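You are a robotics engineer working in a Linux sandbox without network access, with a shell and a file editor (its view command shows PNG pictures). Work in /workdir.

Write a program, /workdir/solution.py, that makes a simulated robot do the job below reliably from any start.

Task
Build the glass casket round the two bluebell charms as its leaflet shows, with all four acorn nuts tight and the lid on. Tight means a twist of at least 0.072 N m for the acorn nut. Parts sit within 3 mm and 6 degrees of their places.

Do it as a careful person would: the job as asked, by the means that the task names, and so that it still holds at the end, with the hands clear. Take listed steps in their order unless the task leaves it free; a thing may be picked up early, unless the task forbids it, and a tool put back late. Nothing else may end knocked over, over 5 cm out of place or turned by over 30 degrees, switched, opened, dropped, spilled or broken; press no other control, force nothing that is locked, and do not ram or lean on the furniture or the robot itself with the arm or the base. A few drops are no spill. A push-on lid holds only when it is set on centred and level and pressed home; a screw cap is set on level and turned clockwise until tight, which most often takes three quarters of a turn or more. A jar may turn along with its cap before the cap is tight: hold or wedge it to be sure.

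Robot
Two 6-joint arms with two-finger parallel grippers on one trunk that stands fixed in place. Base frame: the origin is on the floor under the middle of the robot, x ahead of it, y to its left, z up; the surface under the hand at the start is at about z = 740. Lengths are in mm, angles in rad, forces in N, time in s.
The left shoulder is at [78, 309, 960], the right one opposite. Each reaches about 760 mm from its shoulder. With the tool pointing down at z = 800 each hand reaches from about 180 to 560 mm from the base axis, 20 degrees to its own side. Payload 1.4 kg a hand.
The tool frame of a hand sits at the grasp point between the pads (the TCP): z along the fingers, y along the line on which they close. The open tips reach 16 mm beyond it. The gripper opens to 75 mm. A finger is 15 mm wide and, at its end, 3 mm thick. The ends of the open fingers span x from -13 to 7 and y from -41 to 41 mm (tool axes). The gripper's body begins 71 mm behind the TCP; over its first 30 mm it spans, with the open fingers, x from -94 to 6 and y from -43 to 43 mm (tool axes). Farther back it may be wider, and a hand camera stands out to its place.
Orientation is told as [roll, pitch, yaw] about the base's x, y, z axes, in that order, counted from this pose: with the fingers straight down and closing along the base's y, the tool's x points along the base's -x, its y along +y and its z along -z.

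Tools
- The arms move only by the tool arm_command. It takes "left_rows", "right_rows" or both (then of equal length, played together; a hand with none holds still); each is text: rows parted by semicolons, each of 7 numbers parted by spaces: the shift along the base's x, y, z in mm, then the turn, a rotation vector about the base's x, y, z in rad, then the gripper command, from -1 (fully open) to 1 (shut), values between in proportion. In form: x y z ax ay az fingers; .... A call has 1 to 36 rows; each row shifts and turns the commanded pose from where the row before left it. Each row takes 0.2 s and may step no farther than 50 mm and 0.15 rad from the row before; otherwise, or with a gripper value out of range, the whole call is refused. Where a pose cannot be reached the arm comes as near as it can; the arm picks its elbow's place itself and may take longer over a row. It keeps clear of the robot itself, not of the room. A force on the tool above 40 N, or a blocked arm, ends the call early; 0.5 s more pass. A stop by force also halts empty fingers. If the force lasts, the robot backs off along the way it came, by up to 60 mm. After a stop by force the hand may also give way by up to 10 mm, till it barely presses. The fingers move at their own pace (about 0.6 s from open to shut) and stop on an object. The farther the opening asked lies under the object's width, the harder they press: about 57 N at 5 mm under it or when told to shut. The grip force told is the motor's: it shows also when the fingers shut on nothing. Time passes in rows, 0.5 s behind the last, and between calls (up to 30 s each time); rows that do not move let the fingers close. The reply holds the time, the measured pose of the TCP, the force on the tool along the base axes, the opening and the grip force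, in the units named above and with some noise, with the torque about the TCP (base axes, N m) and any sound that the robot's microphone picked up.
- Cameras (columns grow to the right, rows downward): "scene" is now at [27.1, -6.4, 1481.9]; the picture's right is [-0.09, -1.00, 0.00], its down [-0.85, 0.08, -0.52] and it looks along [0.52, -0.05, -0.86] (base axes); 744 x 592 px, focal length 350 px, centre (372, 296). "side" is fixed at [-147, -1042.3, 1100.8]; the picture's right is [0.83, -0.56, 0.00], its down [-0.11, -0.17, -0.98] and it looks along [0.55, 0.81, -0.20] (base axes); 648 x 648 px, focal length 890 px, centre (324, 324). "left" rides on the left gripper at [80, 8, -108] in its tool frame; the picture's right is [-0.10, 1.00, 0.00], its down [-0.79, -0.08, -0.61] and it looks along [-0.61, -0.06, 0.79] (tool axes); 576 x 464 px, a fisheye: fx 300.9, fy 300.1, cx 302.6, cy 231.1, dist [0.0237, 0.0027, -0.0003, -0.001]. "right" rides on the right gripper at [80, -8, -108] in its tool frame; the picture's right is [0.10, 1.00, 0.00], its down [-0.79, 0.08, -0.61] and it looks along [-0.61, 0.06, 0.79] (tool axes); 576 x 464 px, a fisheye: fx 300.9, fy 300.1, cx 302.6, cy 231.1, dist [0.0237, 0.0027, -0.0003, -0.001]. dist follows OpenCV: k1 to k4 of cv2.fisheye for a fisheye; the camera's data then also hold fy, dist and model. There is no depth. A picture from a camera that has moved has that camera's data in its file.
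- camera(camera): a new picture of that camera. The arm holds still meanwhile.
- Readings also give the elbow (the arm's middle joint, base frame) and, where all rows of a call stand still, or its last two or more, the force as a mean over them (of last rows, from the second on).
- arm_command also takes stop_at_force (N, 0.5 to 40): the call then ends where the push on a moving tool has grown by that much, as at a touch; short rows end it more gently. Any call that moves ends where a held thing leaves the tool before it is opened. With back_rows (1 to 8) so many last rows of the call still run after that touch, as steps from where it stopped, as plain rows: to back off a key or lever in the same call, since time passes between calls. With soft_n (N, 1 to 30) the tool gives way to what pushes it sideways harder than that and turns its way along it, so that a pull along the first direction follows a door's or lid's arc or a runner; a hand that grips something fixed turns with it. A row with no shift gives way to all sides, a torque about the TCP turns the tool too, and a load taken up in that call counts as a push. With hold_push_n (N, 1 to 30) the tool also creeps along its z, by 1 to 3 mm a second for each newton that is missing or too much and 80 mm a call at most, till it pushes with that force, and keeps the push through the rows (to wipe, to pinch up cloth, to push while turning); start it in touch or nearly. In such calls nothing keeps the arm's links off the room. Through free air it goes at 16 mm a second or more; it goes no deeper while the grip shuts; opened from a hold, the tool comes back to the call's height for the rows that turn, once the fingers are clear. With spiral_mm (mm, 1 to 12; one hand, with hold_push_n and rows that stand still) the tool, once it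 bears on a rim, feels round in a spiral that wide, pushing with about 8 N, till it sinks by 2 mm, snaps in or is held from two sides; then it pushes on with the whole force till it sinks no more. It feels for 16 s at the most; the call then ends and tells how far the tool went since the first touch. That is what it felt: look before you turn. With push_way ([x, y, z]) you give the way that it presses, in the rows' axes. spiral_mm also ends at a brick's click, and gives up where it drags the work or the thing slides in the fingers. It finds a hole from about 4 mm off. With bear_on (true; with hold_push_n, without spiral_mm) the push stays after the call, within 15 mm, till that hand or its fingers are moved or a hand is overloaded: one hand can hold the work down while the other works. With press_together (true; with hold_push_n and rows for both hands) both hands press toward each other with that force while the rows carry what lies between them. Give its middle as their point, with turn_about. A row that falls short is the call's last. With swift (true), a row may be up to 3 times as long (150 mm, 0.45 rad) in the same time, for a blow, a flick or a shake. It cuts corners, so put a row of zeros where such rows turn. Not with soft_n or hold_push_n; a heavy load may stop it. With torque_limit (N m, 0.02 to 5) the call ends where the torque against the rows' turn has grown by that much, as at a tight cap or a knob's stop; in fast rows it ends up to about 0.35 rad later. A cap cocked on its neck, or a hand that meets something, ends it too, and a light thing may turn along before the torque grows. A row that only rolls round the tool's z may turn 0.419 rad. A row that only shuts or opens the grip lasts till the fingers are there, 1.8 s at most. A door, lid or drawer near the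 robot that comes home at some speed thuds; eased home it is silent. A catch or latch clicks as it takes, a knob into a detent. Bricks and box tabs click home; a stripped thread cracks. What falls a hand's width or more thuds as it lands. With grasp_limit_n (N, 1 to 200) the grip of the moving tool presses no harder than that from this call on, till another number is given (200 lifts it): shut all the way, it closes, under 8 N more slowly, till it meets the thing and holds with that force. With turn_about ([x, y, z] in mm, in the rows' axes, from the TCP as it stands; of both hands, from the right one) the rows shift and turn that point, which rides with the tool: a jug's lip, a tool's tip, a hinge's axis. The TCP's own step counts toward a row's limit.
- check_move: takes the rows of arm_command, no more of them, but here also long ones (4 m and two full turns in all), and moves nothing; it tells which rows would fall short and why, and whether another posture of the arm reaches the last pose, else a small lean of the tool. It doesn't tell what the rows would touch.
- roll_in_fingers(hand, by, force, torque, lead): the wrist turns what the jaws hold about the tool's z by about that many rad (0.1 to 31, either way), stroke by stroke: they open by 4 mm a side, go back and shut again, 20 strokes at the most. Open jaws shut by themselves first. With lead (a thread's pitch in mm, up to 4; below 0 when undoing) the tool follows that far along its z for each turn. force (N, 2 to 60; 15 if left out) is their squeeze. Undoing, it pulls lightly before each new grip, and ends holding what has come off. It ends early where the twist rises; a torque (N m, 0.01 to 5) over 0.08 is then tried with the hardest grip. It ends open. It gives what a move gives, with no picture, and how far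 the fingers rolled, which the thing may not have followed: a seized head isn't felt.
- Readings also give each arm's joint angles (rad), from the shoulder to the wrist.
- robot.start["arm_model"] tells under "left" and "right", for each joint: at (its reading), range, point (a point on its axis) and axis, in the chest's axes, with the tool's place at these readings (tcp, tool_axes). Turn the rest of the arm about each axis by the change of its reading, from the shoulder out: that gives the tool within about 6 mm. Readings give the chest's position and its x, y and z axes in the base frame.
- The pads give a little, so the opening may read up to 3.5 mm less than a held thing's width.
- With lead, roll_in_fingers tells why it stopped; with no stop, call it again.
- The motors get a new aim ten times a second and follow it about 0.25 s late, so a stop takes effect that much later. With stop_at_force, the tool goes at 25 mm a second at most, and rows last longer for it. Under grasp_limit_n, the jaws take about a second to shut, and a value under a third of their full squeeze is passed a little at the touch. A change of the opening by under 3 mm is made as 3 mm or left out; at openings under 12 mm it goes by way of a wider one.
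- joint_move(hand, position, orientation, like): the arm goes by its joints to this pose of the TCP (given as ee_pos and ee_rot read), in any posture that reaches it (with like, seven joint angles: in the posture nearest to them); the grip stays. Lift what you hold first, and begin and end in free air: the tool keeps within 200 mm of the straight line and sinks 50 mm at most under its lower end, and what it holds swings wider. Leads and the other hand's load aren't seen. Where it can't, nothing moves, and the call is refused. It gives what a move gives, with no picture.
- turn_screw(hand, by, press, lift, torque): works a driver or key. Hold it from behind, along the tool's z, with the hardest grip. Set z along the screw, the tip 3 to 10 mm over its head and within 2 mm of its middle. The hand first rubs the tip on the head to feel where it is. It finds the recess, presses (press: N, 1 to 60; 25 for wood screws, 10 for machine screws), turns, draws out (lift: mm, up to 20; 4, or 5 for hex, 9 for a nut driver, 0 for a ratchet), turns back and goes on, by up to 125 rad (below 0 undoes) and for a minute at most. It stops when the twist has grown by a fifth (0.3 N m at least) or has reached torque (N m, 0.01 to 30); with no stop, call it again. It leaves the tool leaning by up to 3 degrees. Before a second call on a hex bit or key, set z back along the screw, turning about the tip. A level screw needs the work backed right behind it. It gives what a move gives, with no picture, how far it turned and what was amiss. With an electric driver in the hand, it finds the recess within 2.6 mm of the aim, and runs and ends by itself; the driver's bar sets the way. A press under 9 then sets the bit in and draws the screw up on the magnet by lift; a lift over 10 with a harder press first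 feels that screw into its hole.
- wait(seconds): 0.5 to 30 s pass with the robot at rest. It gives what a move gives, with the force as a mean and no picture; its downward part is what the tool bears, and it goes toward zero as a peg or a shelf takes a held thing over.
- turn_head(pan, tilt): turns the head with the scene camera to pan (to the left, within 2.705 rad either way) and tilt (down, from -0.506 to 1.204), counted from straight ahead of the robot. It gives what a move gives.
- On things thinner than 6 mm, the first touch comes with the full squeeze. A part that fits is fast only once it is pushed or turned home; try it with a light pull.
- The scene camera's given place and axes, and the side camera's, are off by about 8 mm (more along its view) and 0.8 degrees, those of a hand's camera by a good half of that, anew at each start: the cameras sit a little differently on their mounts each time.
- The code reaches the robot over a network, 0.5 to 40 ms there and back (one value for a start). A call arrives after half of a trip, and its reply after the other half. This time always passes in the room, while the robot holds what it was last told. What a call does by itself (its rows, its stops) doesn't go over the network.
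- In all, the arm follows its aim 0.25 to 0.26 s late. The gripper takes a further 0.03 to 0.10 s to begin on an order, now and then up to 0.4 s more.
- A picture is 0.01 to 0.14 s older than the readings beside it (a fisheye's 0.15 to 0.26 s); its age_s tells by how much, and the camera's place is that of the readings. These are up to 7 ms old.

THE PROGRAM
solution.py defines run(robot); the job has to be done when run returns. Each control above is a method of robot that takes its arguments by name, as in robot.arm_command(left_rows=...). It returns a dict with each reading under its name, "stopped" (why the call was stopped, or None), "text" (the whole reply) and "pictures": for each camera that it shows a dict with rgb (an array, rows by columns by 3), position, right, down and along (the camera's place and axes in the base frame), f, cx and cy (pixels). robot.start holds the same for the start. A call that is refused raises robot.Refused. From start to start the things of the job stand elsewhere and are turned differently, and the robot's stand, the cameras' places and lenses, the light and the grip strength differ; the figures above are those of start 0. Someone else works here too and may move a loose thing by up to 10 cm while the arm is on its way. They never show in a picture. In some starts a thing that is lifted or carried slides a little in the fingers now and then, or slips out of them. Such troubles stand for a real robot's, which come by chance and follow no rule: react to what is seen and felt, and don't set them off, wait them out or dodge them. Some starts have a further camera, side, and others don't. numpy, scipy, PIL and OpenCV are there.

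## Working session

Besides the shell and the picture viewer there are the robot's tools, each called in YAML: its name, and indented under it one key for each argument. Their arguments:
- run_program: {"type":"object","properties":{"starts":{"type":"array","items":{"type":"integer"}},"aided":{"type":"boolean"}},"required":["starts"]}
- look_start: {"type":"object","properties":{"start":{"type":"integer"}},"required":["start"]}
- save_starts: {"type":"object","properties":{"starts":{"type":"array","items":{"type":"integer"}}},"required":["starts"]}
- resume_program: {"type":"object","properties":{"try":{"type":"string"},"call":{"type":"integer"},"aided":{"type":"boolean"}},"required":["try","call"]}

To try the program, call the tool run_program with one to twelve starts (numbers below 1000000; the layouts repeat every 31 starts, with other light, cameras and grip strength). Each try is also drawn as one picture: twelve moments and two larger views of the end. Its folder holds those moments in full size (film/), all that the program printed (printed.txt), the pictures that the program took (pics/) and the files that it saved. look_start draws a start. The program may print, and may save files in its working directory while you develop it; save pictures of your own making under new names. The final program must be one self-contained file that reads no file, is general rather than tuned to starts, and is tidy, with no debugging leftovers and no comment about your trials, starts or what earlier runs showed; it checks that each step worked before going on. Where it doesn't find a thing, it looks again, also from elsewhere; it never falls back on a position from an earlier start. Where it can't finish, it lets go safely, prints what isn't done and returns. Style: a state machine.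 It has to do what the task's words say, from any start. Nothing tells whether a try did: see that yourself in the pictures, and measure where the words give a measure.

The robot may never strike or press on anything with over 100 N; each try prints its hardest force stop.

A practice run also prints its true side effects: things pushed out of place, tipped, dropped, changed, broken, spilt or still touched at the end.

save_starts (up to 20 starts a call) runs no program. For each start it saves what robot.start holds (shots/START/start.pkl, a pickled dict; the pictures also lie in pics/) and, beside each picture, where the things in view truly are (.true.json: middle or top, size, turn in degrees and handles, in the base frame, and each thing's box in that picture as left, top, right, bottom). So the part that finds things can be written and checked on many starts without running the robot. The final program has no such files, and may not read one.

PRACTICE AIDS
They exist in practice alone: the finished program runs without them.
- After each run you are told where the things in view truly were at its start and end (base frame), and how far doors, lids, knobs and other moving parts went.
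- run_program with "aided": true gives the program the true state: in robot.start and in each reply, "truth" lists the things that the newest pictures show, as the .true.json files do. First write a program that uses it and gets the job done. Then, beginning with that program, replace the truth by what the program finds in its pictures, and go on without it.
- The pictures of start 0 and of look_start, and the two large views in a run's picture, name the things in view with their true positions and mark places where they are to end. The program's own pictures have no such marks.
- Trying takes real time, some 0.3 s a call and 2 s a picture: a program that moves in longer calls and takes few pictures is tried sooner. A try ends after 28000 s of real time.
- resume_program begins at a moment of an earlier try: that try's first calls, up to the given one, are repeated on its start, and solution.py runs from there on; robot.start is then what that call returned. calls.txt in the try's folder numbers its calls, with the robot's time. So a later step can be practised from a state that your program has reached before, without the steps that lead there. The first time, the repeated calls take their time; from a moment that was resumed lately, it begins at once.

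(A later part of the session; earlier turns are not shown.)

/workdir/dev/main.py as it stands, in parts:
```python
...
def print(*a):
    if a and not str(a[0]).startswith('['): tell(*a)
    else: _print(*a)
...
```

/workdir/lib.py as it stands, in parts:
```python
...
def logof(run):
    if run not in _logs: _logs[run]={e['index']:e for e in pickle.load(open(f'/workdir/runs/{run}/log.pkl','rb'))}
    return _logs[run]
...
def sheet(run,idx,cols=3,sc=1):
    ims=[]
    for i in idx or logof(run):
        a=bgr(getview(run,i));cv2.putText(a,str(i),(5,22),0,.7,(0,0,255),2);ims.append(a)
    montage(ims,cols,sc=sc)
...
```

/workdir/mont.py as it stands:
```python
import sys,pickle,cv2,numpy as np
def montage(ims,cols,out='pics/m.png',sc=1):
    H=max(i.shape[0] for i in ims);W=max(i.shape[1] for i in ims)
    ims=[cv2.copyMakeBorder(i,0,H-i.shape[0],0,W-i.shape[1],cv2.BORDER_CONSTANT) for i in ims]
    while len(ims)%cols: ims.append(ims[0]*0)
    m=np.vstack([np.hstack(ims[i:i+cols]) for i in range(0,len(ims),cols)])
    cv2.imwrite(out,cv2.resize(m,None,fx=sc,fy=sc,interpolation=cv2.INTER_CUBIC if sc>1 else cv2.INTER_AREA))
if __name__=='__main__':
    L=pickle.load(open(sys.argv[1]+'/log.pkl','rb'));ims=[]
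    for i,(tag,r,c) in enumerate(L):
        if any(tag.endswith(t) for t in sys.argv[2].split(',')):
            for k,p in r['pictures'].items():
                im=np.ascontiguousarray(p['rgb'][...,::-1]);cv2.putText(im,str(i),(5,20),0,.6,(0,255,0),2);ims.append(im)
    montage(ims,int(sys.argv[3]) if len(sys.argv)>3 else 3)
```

```bash
cd /workdir && cat src/b_vision.py; grep -n "def hand_pose" -A12 src/a_geometry.py; grep -n "^JOINT_LOW\|^JOINT_HIGH\|^def \|^class " src/a_geometry.py
```

```text
# ---------------------------------------------------------------- pictures

class View:
    """A picture with its lens and the camera's pose."""

    def __init__(self, picture):
        self.picture, self.rgb = picture, picture["rgb"]
        self.focal = np.array([picture["f"], picture.get("fy", picture["f"])])
        self.centre = np.array([picture["cx"], picture["cy"]])
        self.dist = picture.get("dist")
        axes = np.array([picture["right"], picture["down"], picture["along"]], float).T
        self.pose = pose(rot(log(axes)), picture["position"])
        self.size = np.array(self.rgb.shape[1::-1])
        self.image = cv2.GaussianBlur(self.rgb.astype(np.float32), (0, 0), 0.6)
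        self.hidden, self.maps = np.zeros(self.rgb.shape[:2], np.uint8), None
        if self.dist is not None:
            self.hidden[norm(np.indices(self.size).T - self.centre, axis=2) > 1.06 * self.focal[0]] = 1

    def _stretch(self, angle):
        t, k = np.minimum(angle * angle, 2.5), self.dist
        return 1 + t * (k[0] + t * (k[1] + t * (k[2] + t * k[3])))

    def project(self, P):
        """Pixels of points that are given in the camera's frame."""
        if self.dist is None:
            scale = 1 / np.maximum(P[..., 2], 1e-3)
        else:
            r = np.maximum(np.hypot(P[..., 0], P[..., 1]), 1e-9)
            angle = np.arctan2(r, P[..., 2])
            scale = angle * self._stretch(angle) / r
        return self.centre + self.focal * P[..., :2] * scale[..., None]

    def pixel(self, P):
        return self.project(apply(inv(self.pose), P))

    def ray(self, uv):
        xy = (np.asarray(uv, float) - self.centre) / self.focal
        r = np.maximum(norm(xy, axis=-1, keepdims=True), 1e-9)
        angle = np.arctan(r) if self.dist is None else r
        if self.dist is not None:
            for _ in range(8):
                angle = r / self._stretch(angle)
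        return np.concatenate([xy / r * np.sin(angle), np.cos(angle)], -1)

    def on_level(self, uv, z):
        d = self.ray(uv) @ self.pose[:3, :3].T
        return self.pose[:3, 3] + d * (z - self.pose[2, 3]) / d[..., 2:]

    def sample(self, uv, image=None):
        image = self.image if image is None else image
        grid = uv.reshape(-1, uv.shape[-2], 2).astype(np.float32)
        out = cv2.remap(image, grid, None, cv2.INTER_LINEAR, borderMode=cv2.BORDER_REPLICATE)
        return out.reshape(uv.shape[:-1] + image.shape[2:])

    def shows(self, uv):
        inside = ((uv > 3) & (uv < self.size - 4)).all(-1)
        at = np.clip(np.round(uv), 0, self.size - 1).astype(int)
        return inside & (self.hidden[at[..., 1], at[..., 0]] == 0)

    def hide(self, P, margin=3):
        """Marks the outline of a convex body (corners in the camera's frame) as not to be used."""
        ahead, behind = P[P[:, 2] >= 5], P[P[:, 2] < 5]
        if not len(ahead):
            return
        P = np.vstack([ahead] + [a + (b - a) * (a[2] - 5) / (a[2] - b[2]) for a in ahead for b in behind])
        corners = P[cv2.convexHull((100 * P[:, :2] / P[:, 2:]).astype(np.float32), returnPoints=False).ravel()]
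        corners, steps = corners / norm(corners, axis=1)[:, None], np.linspace(0, 1, 12)[:-1, None]
        edge = corners[:, None] * (1 - steps) + np.roll(corners, -1, 0)[:, None] * steps
        outline = np.round(self.project(edge.reshape(-1, 3))).astype(np.int32)
        cv2.fillPoly(self.hidden, [outline], 1)
        cv2.polylines(self.hidden, [outline], True, 1, 2 * margin + 1)

    def brass(self, gain=200):
        """The same view, showing only how yellow each pixel is."""
        return self.showing(gain * (self.image[..., 1] - self.image[..., 2]) / (self.image.sum(2) + 6))

    def showing(self, grey):
        view = copy.copy(self)
        view.image, view.maps = np.repeat(grey[..., None], 3, 2), None
        return view

    def lit(self, place, radius=35.0):
        """The same view, brightened so that the surroundings of that place are of middling brightness."""
        a = np.arange(60) * 2.4
        uv = self.pixel(place + radius * np.sqrt(a / a[-1])[:, None] * np.c_[np.cos(a), np.sin(a), 0 * a])
        uv, view = uv[self.shows(uv)], copy.copy(self)
        if len(uv):
            gain = np.clip(130 / (np.median(self.sample(uv[None]).mean(2)) + 1), 1, 4)
            view.image, view.maps = self.image * np.float32(gain), None
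        return view

    def without(self, *bodies, margin=3):
        """The same view with the outlines of convex bodies (corners in the base frame) left out."""
        view = copy.copy(self)
        view.hidden, view.maps = self.hidden.copy(), None
        for body in bodies:
            view.hide(apply(inv(self.pose), body), margin)
        return view


# ---------------------------------------------------------------- edge models

def box_corners(low, high):
    return np.array(list(itertools.product(*zip(low, high))), float)


class Shape:
    """The edges of a thing as sample points, with boxes that may hide them."""

    def __init__(self):
        self.points, self.tangents = np.zeros((0, 3)), np.zeros((0, 3))
        self.rods, self.boxes = [], []

    def _add(self, points, tangents):
        self.points = np.vstack([self.points, points])
        self.tangents = np.vstack([self.tangents, tangents])

    def line(self, a, b, count, trim=1.0):
        a, b = np.array(a, float), np.array(b, float)
        length, along = norm(b - a), unit(b - a)
        at = np.linspace(trim, length - trim, count) if count > 1 else np.array([length / 2])
        self._add(a + at[:, None] * along, np.tile(along, (count, 1)))

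    def loop(self, corners, z, counts, trim=1.0):
        for i, a in enumerate(corners):
            self.line([*a, z], [*corners[(i + 1) % len(corners)], z], counts[i % len(counts)], trim)

    def rectangle(self, x, y, z, counts):
        self.loop([(-x, -y), (x, -y), (x, y), (-x, y)], z, counts, 3)

    def circle(self, centre, radius, count, half_arc=np.pi):
        a = (2 * np.arange(count) + 1 - count) * half_arc / count
        self._add(np.array(centre) + radius * np.c_[np.cos(a), np.sin(a), 0 * a],
                  np.c_[-np.sin(a), np.cos(a), 0 * a])

    def rod(self, a, b, radius, count):
        self.rods.append((np.array(a, float), np.array(b, float), radius, count))

    def box(self, a, b):
        self.boxes.append((np.minimum(a, b), np.maximum(a, b)))

    def join(self, other, T, edges=True):
        """Takes in another shape that sits square to this one, at pose T."""
        for corners in other.boxes:
            self.box(*apply(T, corners))
        if edges:
            self._add(apply(T, other.points), other.tangents @ T[:3, :3].T)
            self.rods += [(*apply(T, (a, b)), radius, count) for a, b, radius, count in other.rods]
        return self

    def edges(self, eye):
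        """Points and tangents of the edges that an eye at that place sees."""
        points, tangents = [self.points], [self.tangents]
        for a, b, radius, count in self.rods:
            along = unit(b - a)
            toward = eye - a - along * ((eye - a) @ along)
            sine = radius / norm(toward)
            aside = np.cross(along, unit(toward)) * np.sqrt(max(1 - sine * sine, 0))
            for s in (1, -1):
                points.append(np.linspace(a, b, count) + radius * (s * aside + unit(toward) * sine))
                tangents.append(np.tile(along, (count, 1)))
        points, tangents = np.vstack(points), np.vstack(tangents)
        if not self.boxes:
            return points, tangents
        low, high = np.array(self.boxes).transpose(1, 0, 2)
        d = (eye - points)[:, None] + 1e-7
        a, b = (low + 0.12 - points[:, None]) / d, (high - 0.12 - points[:, None]) / d
        enter, leave = np.minimum(a, b).max(2), np.maximum(a, b).min(2)
        seen = ~((leave > np.maximum(enter, 0)) & (enter < 1)).any(1)
        return points[seen], tangents[seen]


def turned(profile):
    a = np.arange(40) * np.pi / 20
    return np.vstack([np.c_[r * np.cos(a), r * np.sin(a), z + 0 * a] for z, r in profile])


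class Convex(Shape):
    """A convex body, given by points on its skin: its outline counts as an edge, too."""

    def __init__(self, skin):
        super().__init__()
        self.skin = skin

    def edges(self, eye):
        ahead = unit(self.skin.mean(0) - eye)
        across = unit(np.cross(ahead, np.eye(3)[abs(ahead).argmin()]))
        rays = self.skin - eye
        seen = np.c_[rays @ across, rays @ np.cross(ahead, across)] / (rays @ ahead)[:, None] * 1000
        hull = cv2.convexHull(seen.astype(np.float32), returnPoints=False).ravel()
        hull = np.r_[hull, hull[0]]
        run = np.r_[0, np.cumsum(norm(np.diff(seen[hull], axis=0), axis=1))]
        at = (np.arange(48) + np.array([[0], [-0.4], [0.4]])) * run[-1] / 48 % run[-1]
        outline, before, after = np.stack([np.interp(at, run, c) for c in self.skin[hull].T], -1)
        tangents = after - before - np.outer((after - before) @ ahead, ahead)
        points, inner = super().edges(eye)
        return np.vstack([outline, points]), np.vstack([tangents / norm(tangents, axis=1)[:, None], inner])


def edge_pixels(view, shape, T):
    """Usable edge points of a shape at pose T, with their pixels, tangents and normals."""
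    points, tangents = shape.edges(apply(inv(T), view.pose[:3, 3]))
    seen = inv(view.pose) @ T
    uv = view.project(apply(seen, points))
    along = view.project(apply(seen, points + 0.2 * tangents)) - uv
    length = norm(along, axis=1)
    keep = view.shows(uv) & (length * norm(seen[:3, 3]) > 12)
    along = along[keep] / length[keep, None]
    return points[keep], uv[keep], along, np.c_[-along[:, 1], along[:, 0]]


def nearest_edges(view, uv, along, normal, span, sigma):
    """Offset along the normal, and weight, of the likeliest colour step near each pixel."""
    offsets = np.arange(-span - 1.5, span + 1.51, 0.5)
    grid = uv[:, None] + offsets[None, :, None] * normal[:, None]
    profile = sum(view.sample(grid + s * along[:, None]) for s in (-1, 0, 1)) / 3
    step = norm(profile[:, 2:] - profile[:, :-2], axis=2)
    mid, offsets = step[:, 1:-1], offsets[2:-2]
    peak = (mid >= step[:, :-2]) & (mid > step[:, 2:])
    merit = peak * mid / (mid + 15) * np.exp(-0.5 * (offsets / sigma) ** 2)
    i, j = np.arange(len(uv)), merit.argmax(1)
    a, b, c = step[i, j], step[i, j + 1], step[i, j + 2]
    found = (merit[i, j] > 0) & (b > 4)
    return found * (offsets[j] + 0.25 * (a - c) / np.minimum(a - 2 * b + c, -1e-6)), found * b / (b + 15)


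class Fit:
    """A shape's pose, how well it fits, on how many points, and how sure it is."""

    def __init__(self, T, score=0.0, count=0, information=None):
        self.pose, self.score, self.count, self.information = T, score, count, information


def best(fits):
    return max(fits, key=lambda fit: fit.score, default=Fit(None))


FREE = (20, 20, 20, 0.15, 0.15, 0.15)


def refine(views, shape, T, spread=FREE, span=8, prior=None, axes=np.eye(3)):
    """Moves a shape from T until its edges lie on those of the pictures, held to `prior` within `spread`."""
    prior, axes = T if prior is None else prior, np.kron(np.eye(2), axes)
    stiffness = axes @ np.diag(1 / np.square(spread)) @ axes.T
    steps = np.diag([0.01] * 3 + [1e-4] * 3)
    for reach, sigma in ((8, 6), (6, 4), (4, 3), (3, 2), (2, 1.5), (2, 1), (2, 1)):
        if reach > span:
            continue
        matches = []
        for view in views:
            points, uv, along, normal = edge_pixels(view, shape, T)
            if len(points) >= 12:
                offset, strength = nearest_edges(view, uv, along, normal, reach, sigma)
                matches.append((view, points, uv + offset[:, None] * normal, normal, strength, offset))
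        if not matches:
            return Fit(T)
        strength, offset = (np.concatenate([match[i] for match in matches]) for i in (4, 5))
        for _ in range(2):
            trials = [T] + [moved(T, step) for step in steps]
            miss = np.hstack([((view.pixel(np.array([apply(A, points) for A in trials])) - target) * normal).sum(2)
                              for view, points, target, normal, _, _ in matches])
            J = (miss[1:] - miss[0]).T / steps.diagonal()
            weight = strength / (1 + (miss[0] / (0.4 * sigma)) ** 2) / (0.5 * sigma) ** 2
            information = J.T @ (J * weight[:, None])
            pull = J.T @ (weight * miss[0]) + stiffness @ between(prior, T)
            T = moved(T, -np.linalg.solve(information + stiffness, pull))
    return Fit(T, (strength * np.exp(-0.5 * (offset / 0.6) ** 2)).mean(), len(offset), information)


def edge_maps(view):
    """Edge strength of the picture for eight directions of the normal."""
    if view.maps is None:
        gx, gy = (cv2.Sobel(view.image, cv2.CV_32F, *d, scale=1 / 8) for d in ((1, 0), (0, 1)))
        xx, xy, yy = (gx * gx).sum(2), (gx * gy).sum(2), (gy * gy).sum(2)
        across = [np.sqrt(abs(xx * np.cos(a) ** 2 + xy * np.sin(2 * a) + yy * np.sin(a) ** 2))
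                  for a in np.arange(8) * np.pi / 8]
        clean = [np.maximum(across[i] - across[i - 4], 0) * (view.hidden == 0) for i in range(8)]
        view.maps = [cv2.GaussianBlur((c / (c + 8)).astype(np.float32), (0, 0), 1.2) for c in clean]
    return view.maps


def slide(view, shape, guesses, span, level=False):
    """Slides each guessed pose over the picture, or on its level, to where it fits best; best ones first."""
    maps, found = [np.pad(m, span) for m in edge_maps(view)], []
    for T in guesses:
        points, uv, _, normal = edge_pixels(view, shape, T)
        if len(uv) < 12:
            continue
        bins = np.round(np.arctan2(normal[:, 1], normal[:, 0]) * 8 / np.pi).astype(int) % 8
        total = sum(maps[b][y:y + 2 * span + 1, x:x + 2 * span + 1]
                    for (x, y), b in zip(np.round(uv).astype(int), bins))
        move = np.array(np.unravel_index(total.argmax(), total.shape))[::-1] - span
        middle = uv.mean(0)
        if level:
            height = apply(T, points)[:, 2].mean()
            change = shift(*(view.on_level(middle + move, height) - view.on_level(middle, height)))
        else:
            change = view.pose @ pose(rot(np.cross(view.ray(middle), view.ray(middle + move)))) @ inv(view.pose)
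        found.append((total.max() / (len(uv) + 20), change @ T))
    return [T for _, T in sorted(found, key=lambda f: -f[0])]


def search(view, shape, T, span, turns=(-0.08, -0.04, 0, 0.04, 0.08), scales=(0.95, 1, 1.05), **options):
    """Fits a shape that lies within `span` pixels of pose T."""
    sight = T[:3, 3] - view.pose[:3, 3]
    guesses = [moved(T, np.r_[sight * (scale - 1), 0, 0, turn]) for turn in turns for scale in scales]
    return best(refine([view], shape, guess, **options) for guess in slide(view, shape, guesses, span)[:3])
126:def hand_pose(p, yaw, tilt=0.0, lean=0.0):
127-    """Tool pose; tilt swings the fingers away from the camera, lean to the side."""
128-    return pose(rz(yaw) @ ry(-tilt) @ rx(lean) @ DOWN, p)
129-
130-
131-# ---------------------------------------------------------------- arm kinematics
132-
133-JOINT_LOW = np.array([-2.583, -1.535, 0.035, -1.535, 0.035, -2.059])
134-JOINT_HIGH = np.array([3.019, 2.059, 3.054, 1.535, 3.106, 2.059])
135-UPPER_ARM, FOREARM, WRIST = 264.0, np.array([245.0, 0, 60]), 74.0
136-WRIST_TO_TCP = np.array([-44.0, 0, -166.3])
137-LINK_MASS = np.array([0, 1.3, 1.0, 0.45, 0.35, 0.6])
138-
21:class Trouble(Exception):
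25:class Astray(Trouble):
29:class Lost(Trouble):
39:def rot(v):
43:def log(R):
47:def rx(a):
52:def ry(a):
57:def rz(a):
62:def pose(R=None, p=(0, 0, 0)):
70:def inv(T):
74:def apply(T, P):
78:def shift(x=0.0, y=0.0, z=0.0):
82:def flat(x, y, z, yaw):
86:def twist(v):
90:def between(A, B):
95:def moved(T, step):
99:def heading(T):
103:def slant(T):
107:def wrap(a, period=2 * np.pi):
111:def unit(v):
115:def levelled(T):
119:def rigid_match(before, after):
126:def hand_pose(p, yaw, tilt=0.0, lean=0.0):
133:JOINT_LOW = np.array([-2.583, -1.535, 0.035, -1.535, 0.035, -2.059])
134:JOINT_HIGH = np.array([3.019, 2.059, 3.054, 1.535, 3.106, 2.059])
140:def shoulder(side):
144:def chain(side, q):
160:def forward(side, q):
164:def inverse(side, T):
180:def gravity_torques(side, q):
```

```bash
cd /workdir && grep -H "slipped out\|has shifted\|left the tool" runs/*/detail.txt | cut -c1-170; for b in $(ls runs | cut -c1-3 | sort -u); do echo -n "$b:$(cat runs/${b}_*/detail.txt 2>/dev/null | grep -c '\] take ')/$(cat runs/${b}_*/detail.txt 2>/dev/null| grep -c '\] take .* pane') "; done
```

```text
runs/031_start6/detail.txt:[137] STOP arm_command stopped in row 33 (left hand): the held thing left the tool; the commanded pose is now the measured one
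runs/031_start6/detail.txt:[137] fit_cushion: the left arm was stopped: stopped in row 33 (left hand): the held thing left the tool; the commanded pose is now the measure
runs/031_start6/detail.txt:[139] recover: the cushion slipped out of the fingers
runs/031_start8/detail.txt:[81] STOP arm_command stopped in row 7 (right hand): the held thing left the tool; the commanded pose is now the measured one
runs/031_start8/detail.txt:[81] place_base: the right arm was stopped: stopped in row 7 (right hand): the held thing left the tool; the commanded pose is now the measured
runs/031_start8/detail.txt:[84] recover: the cushion slipped out of the fingers
runs/036_start62/detail.txt:[1834] STOP arm_command stopped in row 29 (right hand): the held thing left the tool; the commanded pose is now the measured one
runs/036_start62/detail.txt:[1834] recover: the lid slipped out of the fingers
runs/036_start64/detail.txt:[226] STOP arm_command stopped in row 4 (left hand): the held thing left the tool; the commanded pose is now the measured one
runs/036_start64/detail.txt:[226] fit_cushion: the cushion slipped out of the fingers
runs/036_start65/detail.txt:[128] STOP arm_command stopped in row 17 (left hand): the held thing left the tool; the commanded pose is now the measured one
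runs/036_start65/detail.txt:[128] place_base: the base slipped out of the fingers
runs/036_start69/detail.txt:[82] STOP arm_command stopped in row 6 (right hand): the held thing left the tool; the commanded pose is now the measured one
runs/036_start69/detail.txt:[82] place_base: the lid slipped out of the fingers
runs/036_start75/detail.txt:[108] STOP arm_command stopped in row 5 (left hand): the held thing left the tool; the commanded pose is now the measured one
runs/036_start75/detail.txt:[108] place_base: the base slipped out of the fingers
runs/036_start76/detail.txt:[174] STOP arm_command stopped in row 33 (right hand): the held thing left the tool; the commanded pose is now the measured one
runs/036_start76/detail.txt:[174] fit_charms: the charm slipped out of the fingers
runs/040_start68/detail.txt:[503] STOP arm_command stopped in row 2 (right hand): the held thing left the tool; the commanded pose is now the measured one
runs/042_start110/detail.txt:[160] STOP arm_command stopped in row 8 (right hand): the held thing left the tool; the commanded pose is now the measured one
runs/042_start110/detail.txt:[161] fit_charms: the charm slipped out of the fingers
runs/042_start120/detail.txt:[225] STOP arm_command stopped in row 5 (right hand): the held thing left the tool; the commanded pose is now the measured one
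runs/042_start120/detail.txt:[226] fit_charms: the rim slipped out of the fingers
runs/042_start120/detail.txt:[301] STOP arm_command stopped in row 8 (right hand): the held thing left the tool; the commanded pose is now the measured one
runs/042_start120/detail.txt:[302] fit_charms: the rim slipped out of the fingers
003:0/0 004:0/0 005:0/0 006:0/0 007:0/0 008:0/0 009:0/0 010:0/0 011:0/0 012:0/0 013:0/0 014:0/0 015:0/0 016:0/0 017:0/0 018:0/0 019:0/0 020:0/0 021:0/0 022:0/0 023:0/0 024:0/0 025:0/0 026:0/0 027:0/0 028:0/0 029:0/0 030:0/0 031:40/7 032:1/0 033:0/0 034:1/0 035:1/0 036:214/40 037:4/0 038:7/4 039:12/0 040:3/0 041:1/0 042:295/55 043:0/0 044:0/0 045:3/0 046:251/44 047:2/0 
```

```bash
cd /workdir && export OMP_NUM_THREADS=1 && python3 -c "
from lib import *
print(sorted(logof('046_start146'))[-22:])
sheet('046_start146',[436,464,466,469,477,484],3,0.8)"
```

```text
[396, 406, 416, 426, 436, 464, 466, 469, 477, 481, 484, 487, 491, 494, 497, 501, 504, 507, 511, 514, 517, 521]
```

View /workdir/pics/m.png

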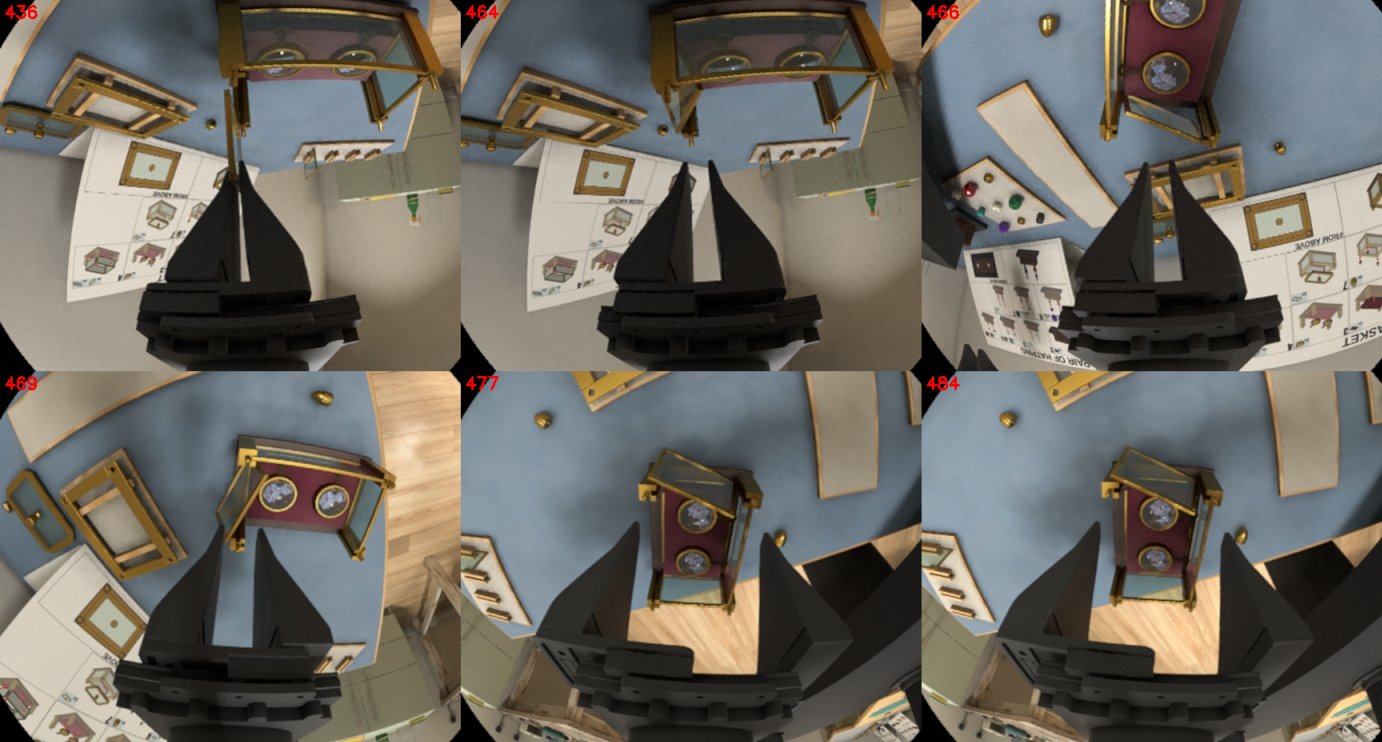

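```bash
cd /workdir && ls && wc -l src/*.py && cat build.py && cat dev/main.py && cat dev/dbg.py
```

```text
an4.py
an5.py
build.py
bund.py
cal1.py
cal2.py
cal3.py
caldata.pkl
cmp.py
crop.py
dev
dry.py
dry_all.txt
dry_out.txt
e1.py
e2.py
e3.py
e4.py
ed.py
ev.py
g_base.pkl
g_base.py
g_fing.pkl
g_fing.py
g_rest.py
kin.py
layouts.pkl
layouts.py
lib.py
lint.py
lst.py
mklay.py
mont.py
ov.pkl
pics
runs
shots
show.py
solution.py
src
src_031
src_036
src_037
src_042
src_045
src_046
start0
sv.py
t.py
t2.py
t3.py
t4.py
t5.py
t6.py
t7.py
t8.py
zoff.py
   186 src/a_geometry.py
   309 src/b_vision.py
   197 src/c_shapes.py
   316 src/d_arm.py
   296 src/e_scene.py
   180 src/f_chart.py
   133 src/f_sight.py
   110 src/f_small.py
   249 src/g_handling.py
   226 src/g_survey.py
   328 src/h_worker.py
   193 src/i_reach.py
   246 src/j_nuts.py
   390 src/k_builder.py
  3359 total
import sys,glob,base64,zlib,pickle,pickletools,os
src=''.join(open(f).read() for f in sorted(glob.glob('/workdir/src/*.py')))
extra='';res={}
for n in sys.argv[1:]:
    if n.endswith('.pkl'):
        d=open(n,'rb').read();call=next(a for op,a,_ in pickletools.genops(d) if op.name.startswith('BININT'))
        t=[float(l.split()[1]) for l in open(os.path.dirname(n)+'/calls.txt') if l.split()[0]==str(call)][0]
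        res[t]=base64.b64encode(zlib.compress(d));print(os.path.dirname(n).split('/')[-1],'call',call,'time',t)
    elif '=' in n: extra+='\n'+n+'\n'
    else: extra+='\n\n'+open('/workdir/dev/'+n+'.py').read()
if res: extra+='\nRESUME=%r\n'%res
open('/workdir/solution.py','w').write(src+extra)
compile(src+extra,'solution.py','exec')
STOP_AT=globals().get('STOP_AT');START_AT=globals().get('START_AT')
_print=print
def print(*a):
    if a and not str(a[0]).startswith('['): tell(*a)
    else: _print(*a)
@guarded
def run(robot):
    if robot.start['time']>0: w,state=restore(robot);state=START_AT or state;w.setbacks=0
    else: w,state=Builder(robot),'survey';pickle.dump(robot.last_truth,open('truth0.pkl','wb'))
    t0=time.time()
    while state is not None and state!=STOP_AT:
        say('STATE',state,round(time.time()-t0),getattr(w,'reply',{}).get('time'))
        state=w.step(state)
        checkpoint('%04d_%s'%(CALLS[0],state),(w,state))
        if w.setbacks>MAXSET: break
    tell('END',state,'setbacks',w.setbacks,'tight',len(w.tight),'seated',sum(t.seated for t in w.scene.things))
import pickle, time, traceback, io, base64, zlib
np.set_printoptions(precision=2, suppress=True, linewidth=170)
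LOG=[]
CALLS=[0]
def say(*a): print('[%d]'%CALLS[0],*[np.round(x,2) if isinstance(x,(float,np.floating)) else x for x in a])
def show(T): return '(%.1f %.1f %.1f yaw %.1f slant %.1f)'%(*T[:3,3],heading(T)/DEG,slant(T)/DEG)
def dif(A,B):
    e=between(A,B);return '(%.2f %.2f %.2f | %.2f %.2f %.2f)'%(*e[:3],*e[3:]/DEG)
class Spy:
    def __init__(s,r): s.r=r; s.start=r.start; s.Refused=r.Refused; s.last_truth=None; s.see(r.start)
    def see(s,rep):
        if rep.get('truth'): s.last_truth=rep['truth']
    def __getattr__(s,n):
        def f(**k):
            CALLS[0]+=1
            rep=getattr(s.r,n)(**k); s.see(rep)
            if rep.get('stopped'): say('STOP',n,rep['stopped'])
            if 'sound' in rep.get('text','') or 'hear' in rep.get('text',''): say('SOUND',[l for l in rep['text'].split('\n') if 'sound' in l or 'hear' in l])
            return rep
        return f
_look=Arm.look
def look(self,*a,**k):
    v=_look(self,*a,**k); v.index=CALLS[0]
    LOG.append(dict(index=v.index,arm=self.name,q=v.q,slack=v.slack,gap=v.gap,pose=v.pose,tool=self.pose,mount=self.mount,errors=self.errors.copy(),lens={k:x for k,x in v.picture.items()},
        things=[(t.kind,t.pose.copy()) for t in self.scene.things],hold=self.hold,truth=self.rig.robot.last_truth))
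    LOG[-1]['lens']['rgb']=cv2.imencode('.png',v.rgb)[1]
    return v
Arm.look=look
def dump(): pickle.dump(LOG,open('log.pkl','wb'))
class _P(pickle.Pickler):
    def persistent_id(s,o):
        if isinstance(o,type) and globals().get(o.__name__) is o: return o.__name__
        if isinstance(o,Spy): return '!robot'
        if isinstance(o,View): return ('!view',{k:v for k,v in o.picture.items() if k!='rgb'},cv2.imencode('.png',o.hidden)[1].tobytes())
def checkpoint(name,obj):
    f=io.BytesIO();_P(f).dump((CALLS[0],obj));open('ck_%s.pkl'%name,'wb').write(f.getvalue());say('CHECKPOINT',name)
def blank(lens,h):
    h=cv2.imdecode(np.frombuffer(h,np.uint8),0);v=View({**lens,'rgb':np.zeros(h.shape+(3,),np.uint8)});v.hidden=h;return v
def restore(robot,data=None):
    class U(pickle.Unpickler):
        def persistent_load(s,i): return robot if i=='!robot' else None if i=='!none' else blank(*i[1:]) if type(i) is tuple else globals()[i]
    CALLS[0],obj=U(io.BytesIO(data or zlib.decompress(base64.b64decode(RESUME[min(RESUME,key=lambda t:abs(t-robot.start['time']))])))).load()
    w=obj[0];old=w.__dict__.pop('seated',[])
    for t in w.scene.things: t.__dict__.setdefault('seated',t in old);t.__dict__.setdefault('failures',[]);t.__dict__.setdefault('drags',0)
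    for a in w.arms: a.__dict__.setdefault('rows_played',999)
    if not w.scene.all('guard'): w.scene.add('guard',np.eye(4))
    w.__dict__.setdefault('forgotten',[]);w.__dict__.setdefault('comebacks',0);w.__dict__.setdefault('bad_sites',[]);w.__dict__.setdefault('usual_cost',4)
    for t in w.scene.things: t.__dict__.setdefault('seat',w.base.parts.get(t));t.__dict__.setdefault('doubtful',False)
    upgrade_arms(w)
    return obj
def upgrade_arms(w):
    if len(w.left.errors)==25: return
    for a in w.arms:
        a.errors=np.r_[a.errors,np.zeros(6)];a.middle=np.array([400.,300*a.side,950]);_,points,axes=chain(a.side,inverse(a.side,hand_pose(a.middle,0))[0]);a.trim=np.cross(axes,points-a.middle).T
    if w.sightings:
        old=np.array(w.anchors)[:,:3].copy()
        for _ in range(3): w._solve()
        T=rigid_match(old,np.array(w.anchors)[:,:3])
        for t in w.scene.things+[w.site]*bool(w.site):
            if t.kind not in('slab','guard'): t.pose=T@t.pose
        w.head_error=T@w.head_error;w.scene.outline=apply(T,np.c_[w.scene.outline,0*w.scene.outline[:,0]])[:,:2].astype(np.float32)
def truth_of(robot,name): return [t for t in robot.last_truth if t['name']==name]
def truth_survey(rig):
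    robot=rig.robot;sc=rig.scene
    for a in rig.arms: a.swing([hand_pose((230,470*a.side,970),.7*a.side)]);a.parked=True
    rig.call('turn_head',pan=0,tilt=.95);robot.camera(camera='scene')
    for n,k,z in(('casket base','base',740),('casket rim','rim',757),('casket lid','lid',740),('velvet cushion','cushion',740),('casket rim','rim board',740),('acorn board','nut board',740)):
        for t in truth_of(robot,n): sc.add(k,flat(*t['centre'][:2],z,(t['yaw']+90*(k=='nut board'))*DEG))
    ps=sorted(truth_of(robot,'long pane')+truth_of(robot,'short pane'),key=lambda t:t['centre'][0])
    c=np.mean([t['centre'] for t in ps],0);R=sc.add('rack',flat(*c[:2],740,ps[0]['yaw']*DEG))
    for k,t in enumerate(ps): R.parts[sc.add(t['name'],R.pose@shift(0,(k-1.5)*48,8))]=shift(0,(k-1.5)*48,8)
    for t in truth_of(robot,'bluebell charm'):
        T=flat(*t['centre'][:2],t['centre'][2]-6,t['yaw']*DEG+np.pi/2);sc.add('charm',T)
    for t in truth_of(robot,'acorn nut'):
        sc.add('nut',shift(*t['centre'])@pose(rz(t['yaw']*DEG)@rx(t['tilt']*DEG))@shift(z=-9))
def guarded(f):
    def run(robot):
        t0=time.time()
        try: f(Spy(robot))
        except Exception: print(traceback.format_exc()[-600:])
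        finally: dump();say('real time',time.time()-t0)
    return run
MOVES=[]
_send=Arm.send
def send(self,aims,hold=2,**o):
    q0=self.q;r=_send(self,aims,hold,**o)
    MOVES.append(dict(call=CALLS[0],arm=self.name,known=self.aim_known,q0=q0,q=self.q,qa=inverse(self.side,self.aim)[0],n=len(aims),hold=hold,force=self.force,pose=self.pose,gap=self.gap,opt=o));return r
Arm.send=send
_dump=dump
def dump(): _dump();pickle.dump(MOVES,open('moves.pkl','wb'))
_sight=sight
def sight(rig,view,thing,*a,**k):
    old=thing.pose;an=thing.anchor;r=_sight(rig,view,thing,*a,**k)
    if not QUIET or not r: say('sight',view.arm.name,thing.kind,r,dif(old,thing.pose),an,thing.anchor)
    return r
QUIET=False
_say=say
DETAIL=[]
def say(*a):
    line='[%d] '%CALLS[0]+' '.join(str(np.round(x,2) if isinstance(x,(float,np.floating)) else x) for x in a)
    DETAIL.append(line)
    if not QUIET: print(line)
def tell(*a): say(*a);QUIET and print(DETAIL[-1])
_dump2=dump
def dump(): _dump2();open('detail.txt','w').write('\n'.join(DETAIL)+'\n')
def sight(rig,view,thing,*a,**k):
    old=thing.pose;an=thing.anchor;r=_sight(rig,view,thing,*a,**k);say('sight',view.arm.name,thing.kind,r,dif(old,thing.pose),an,thing.anchor);return r
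```

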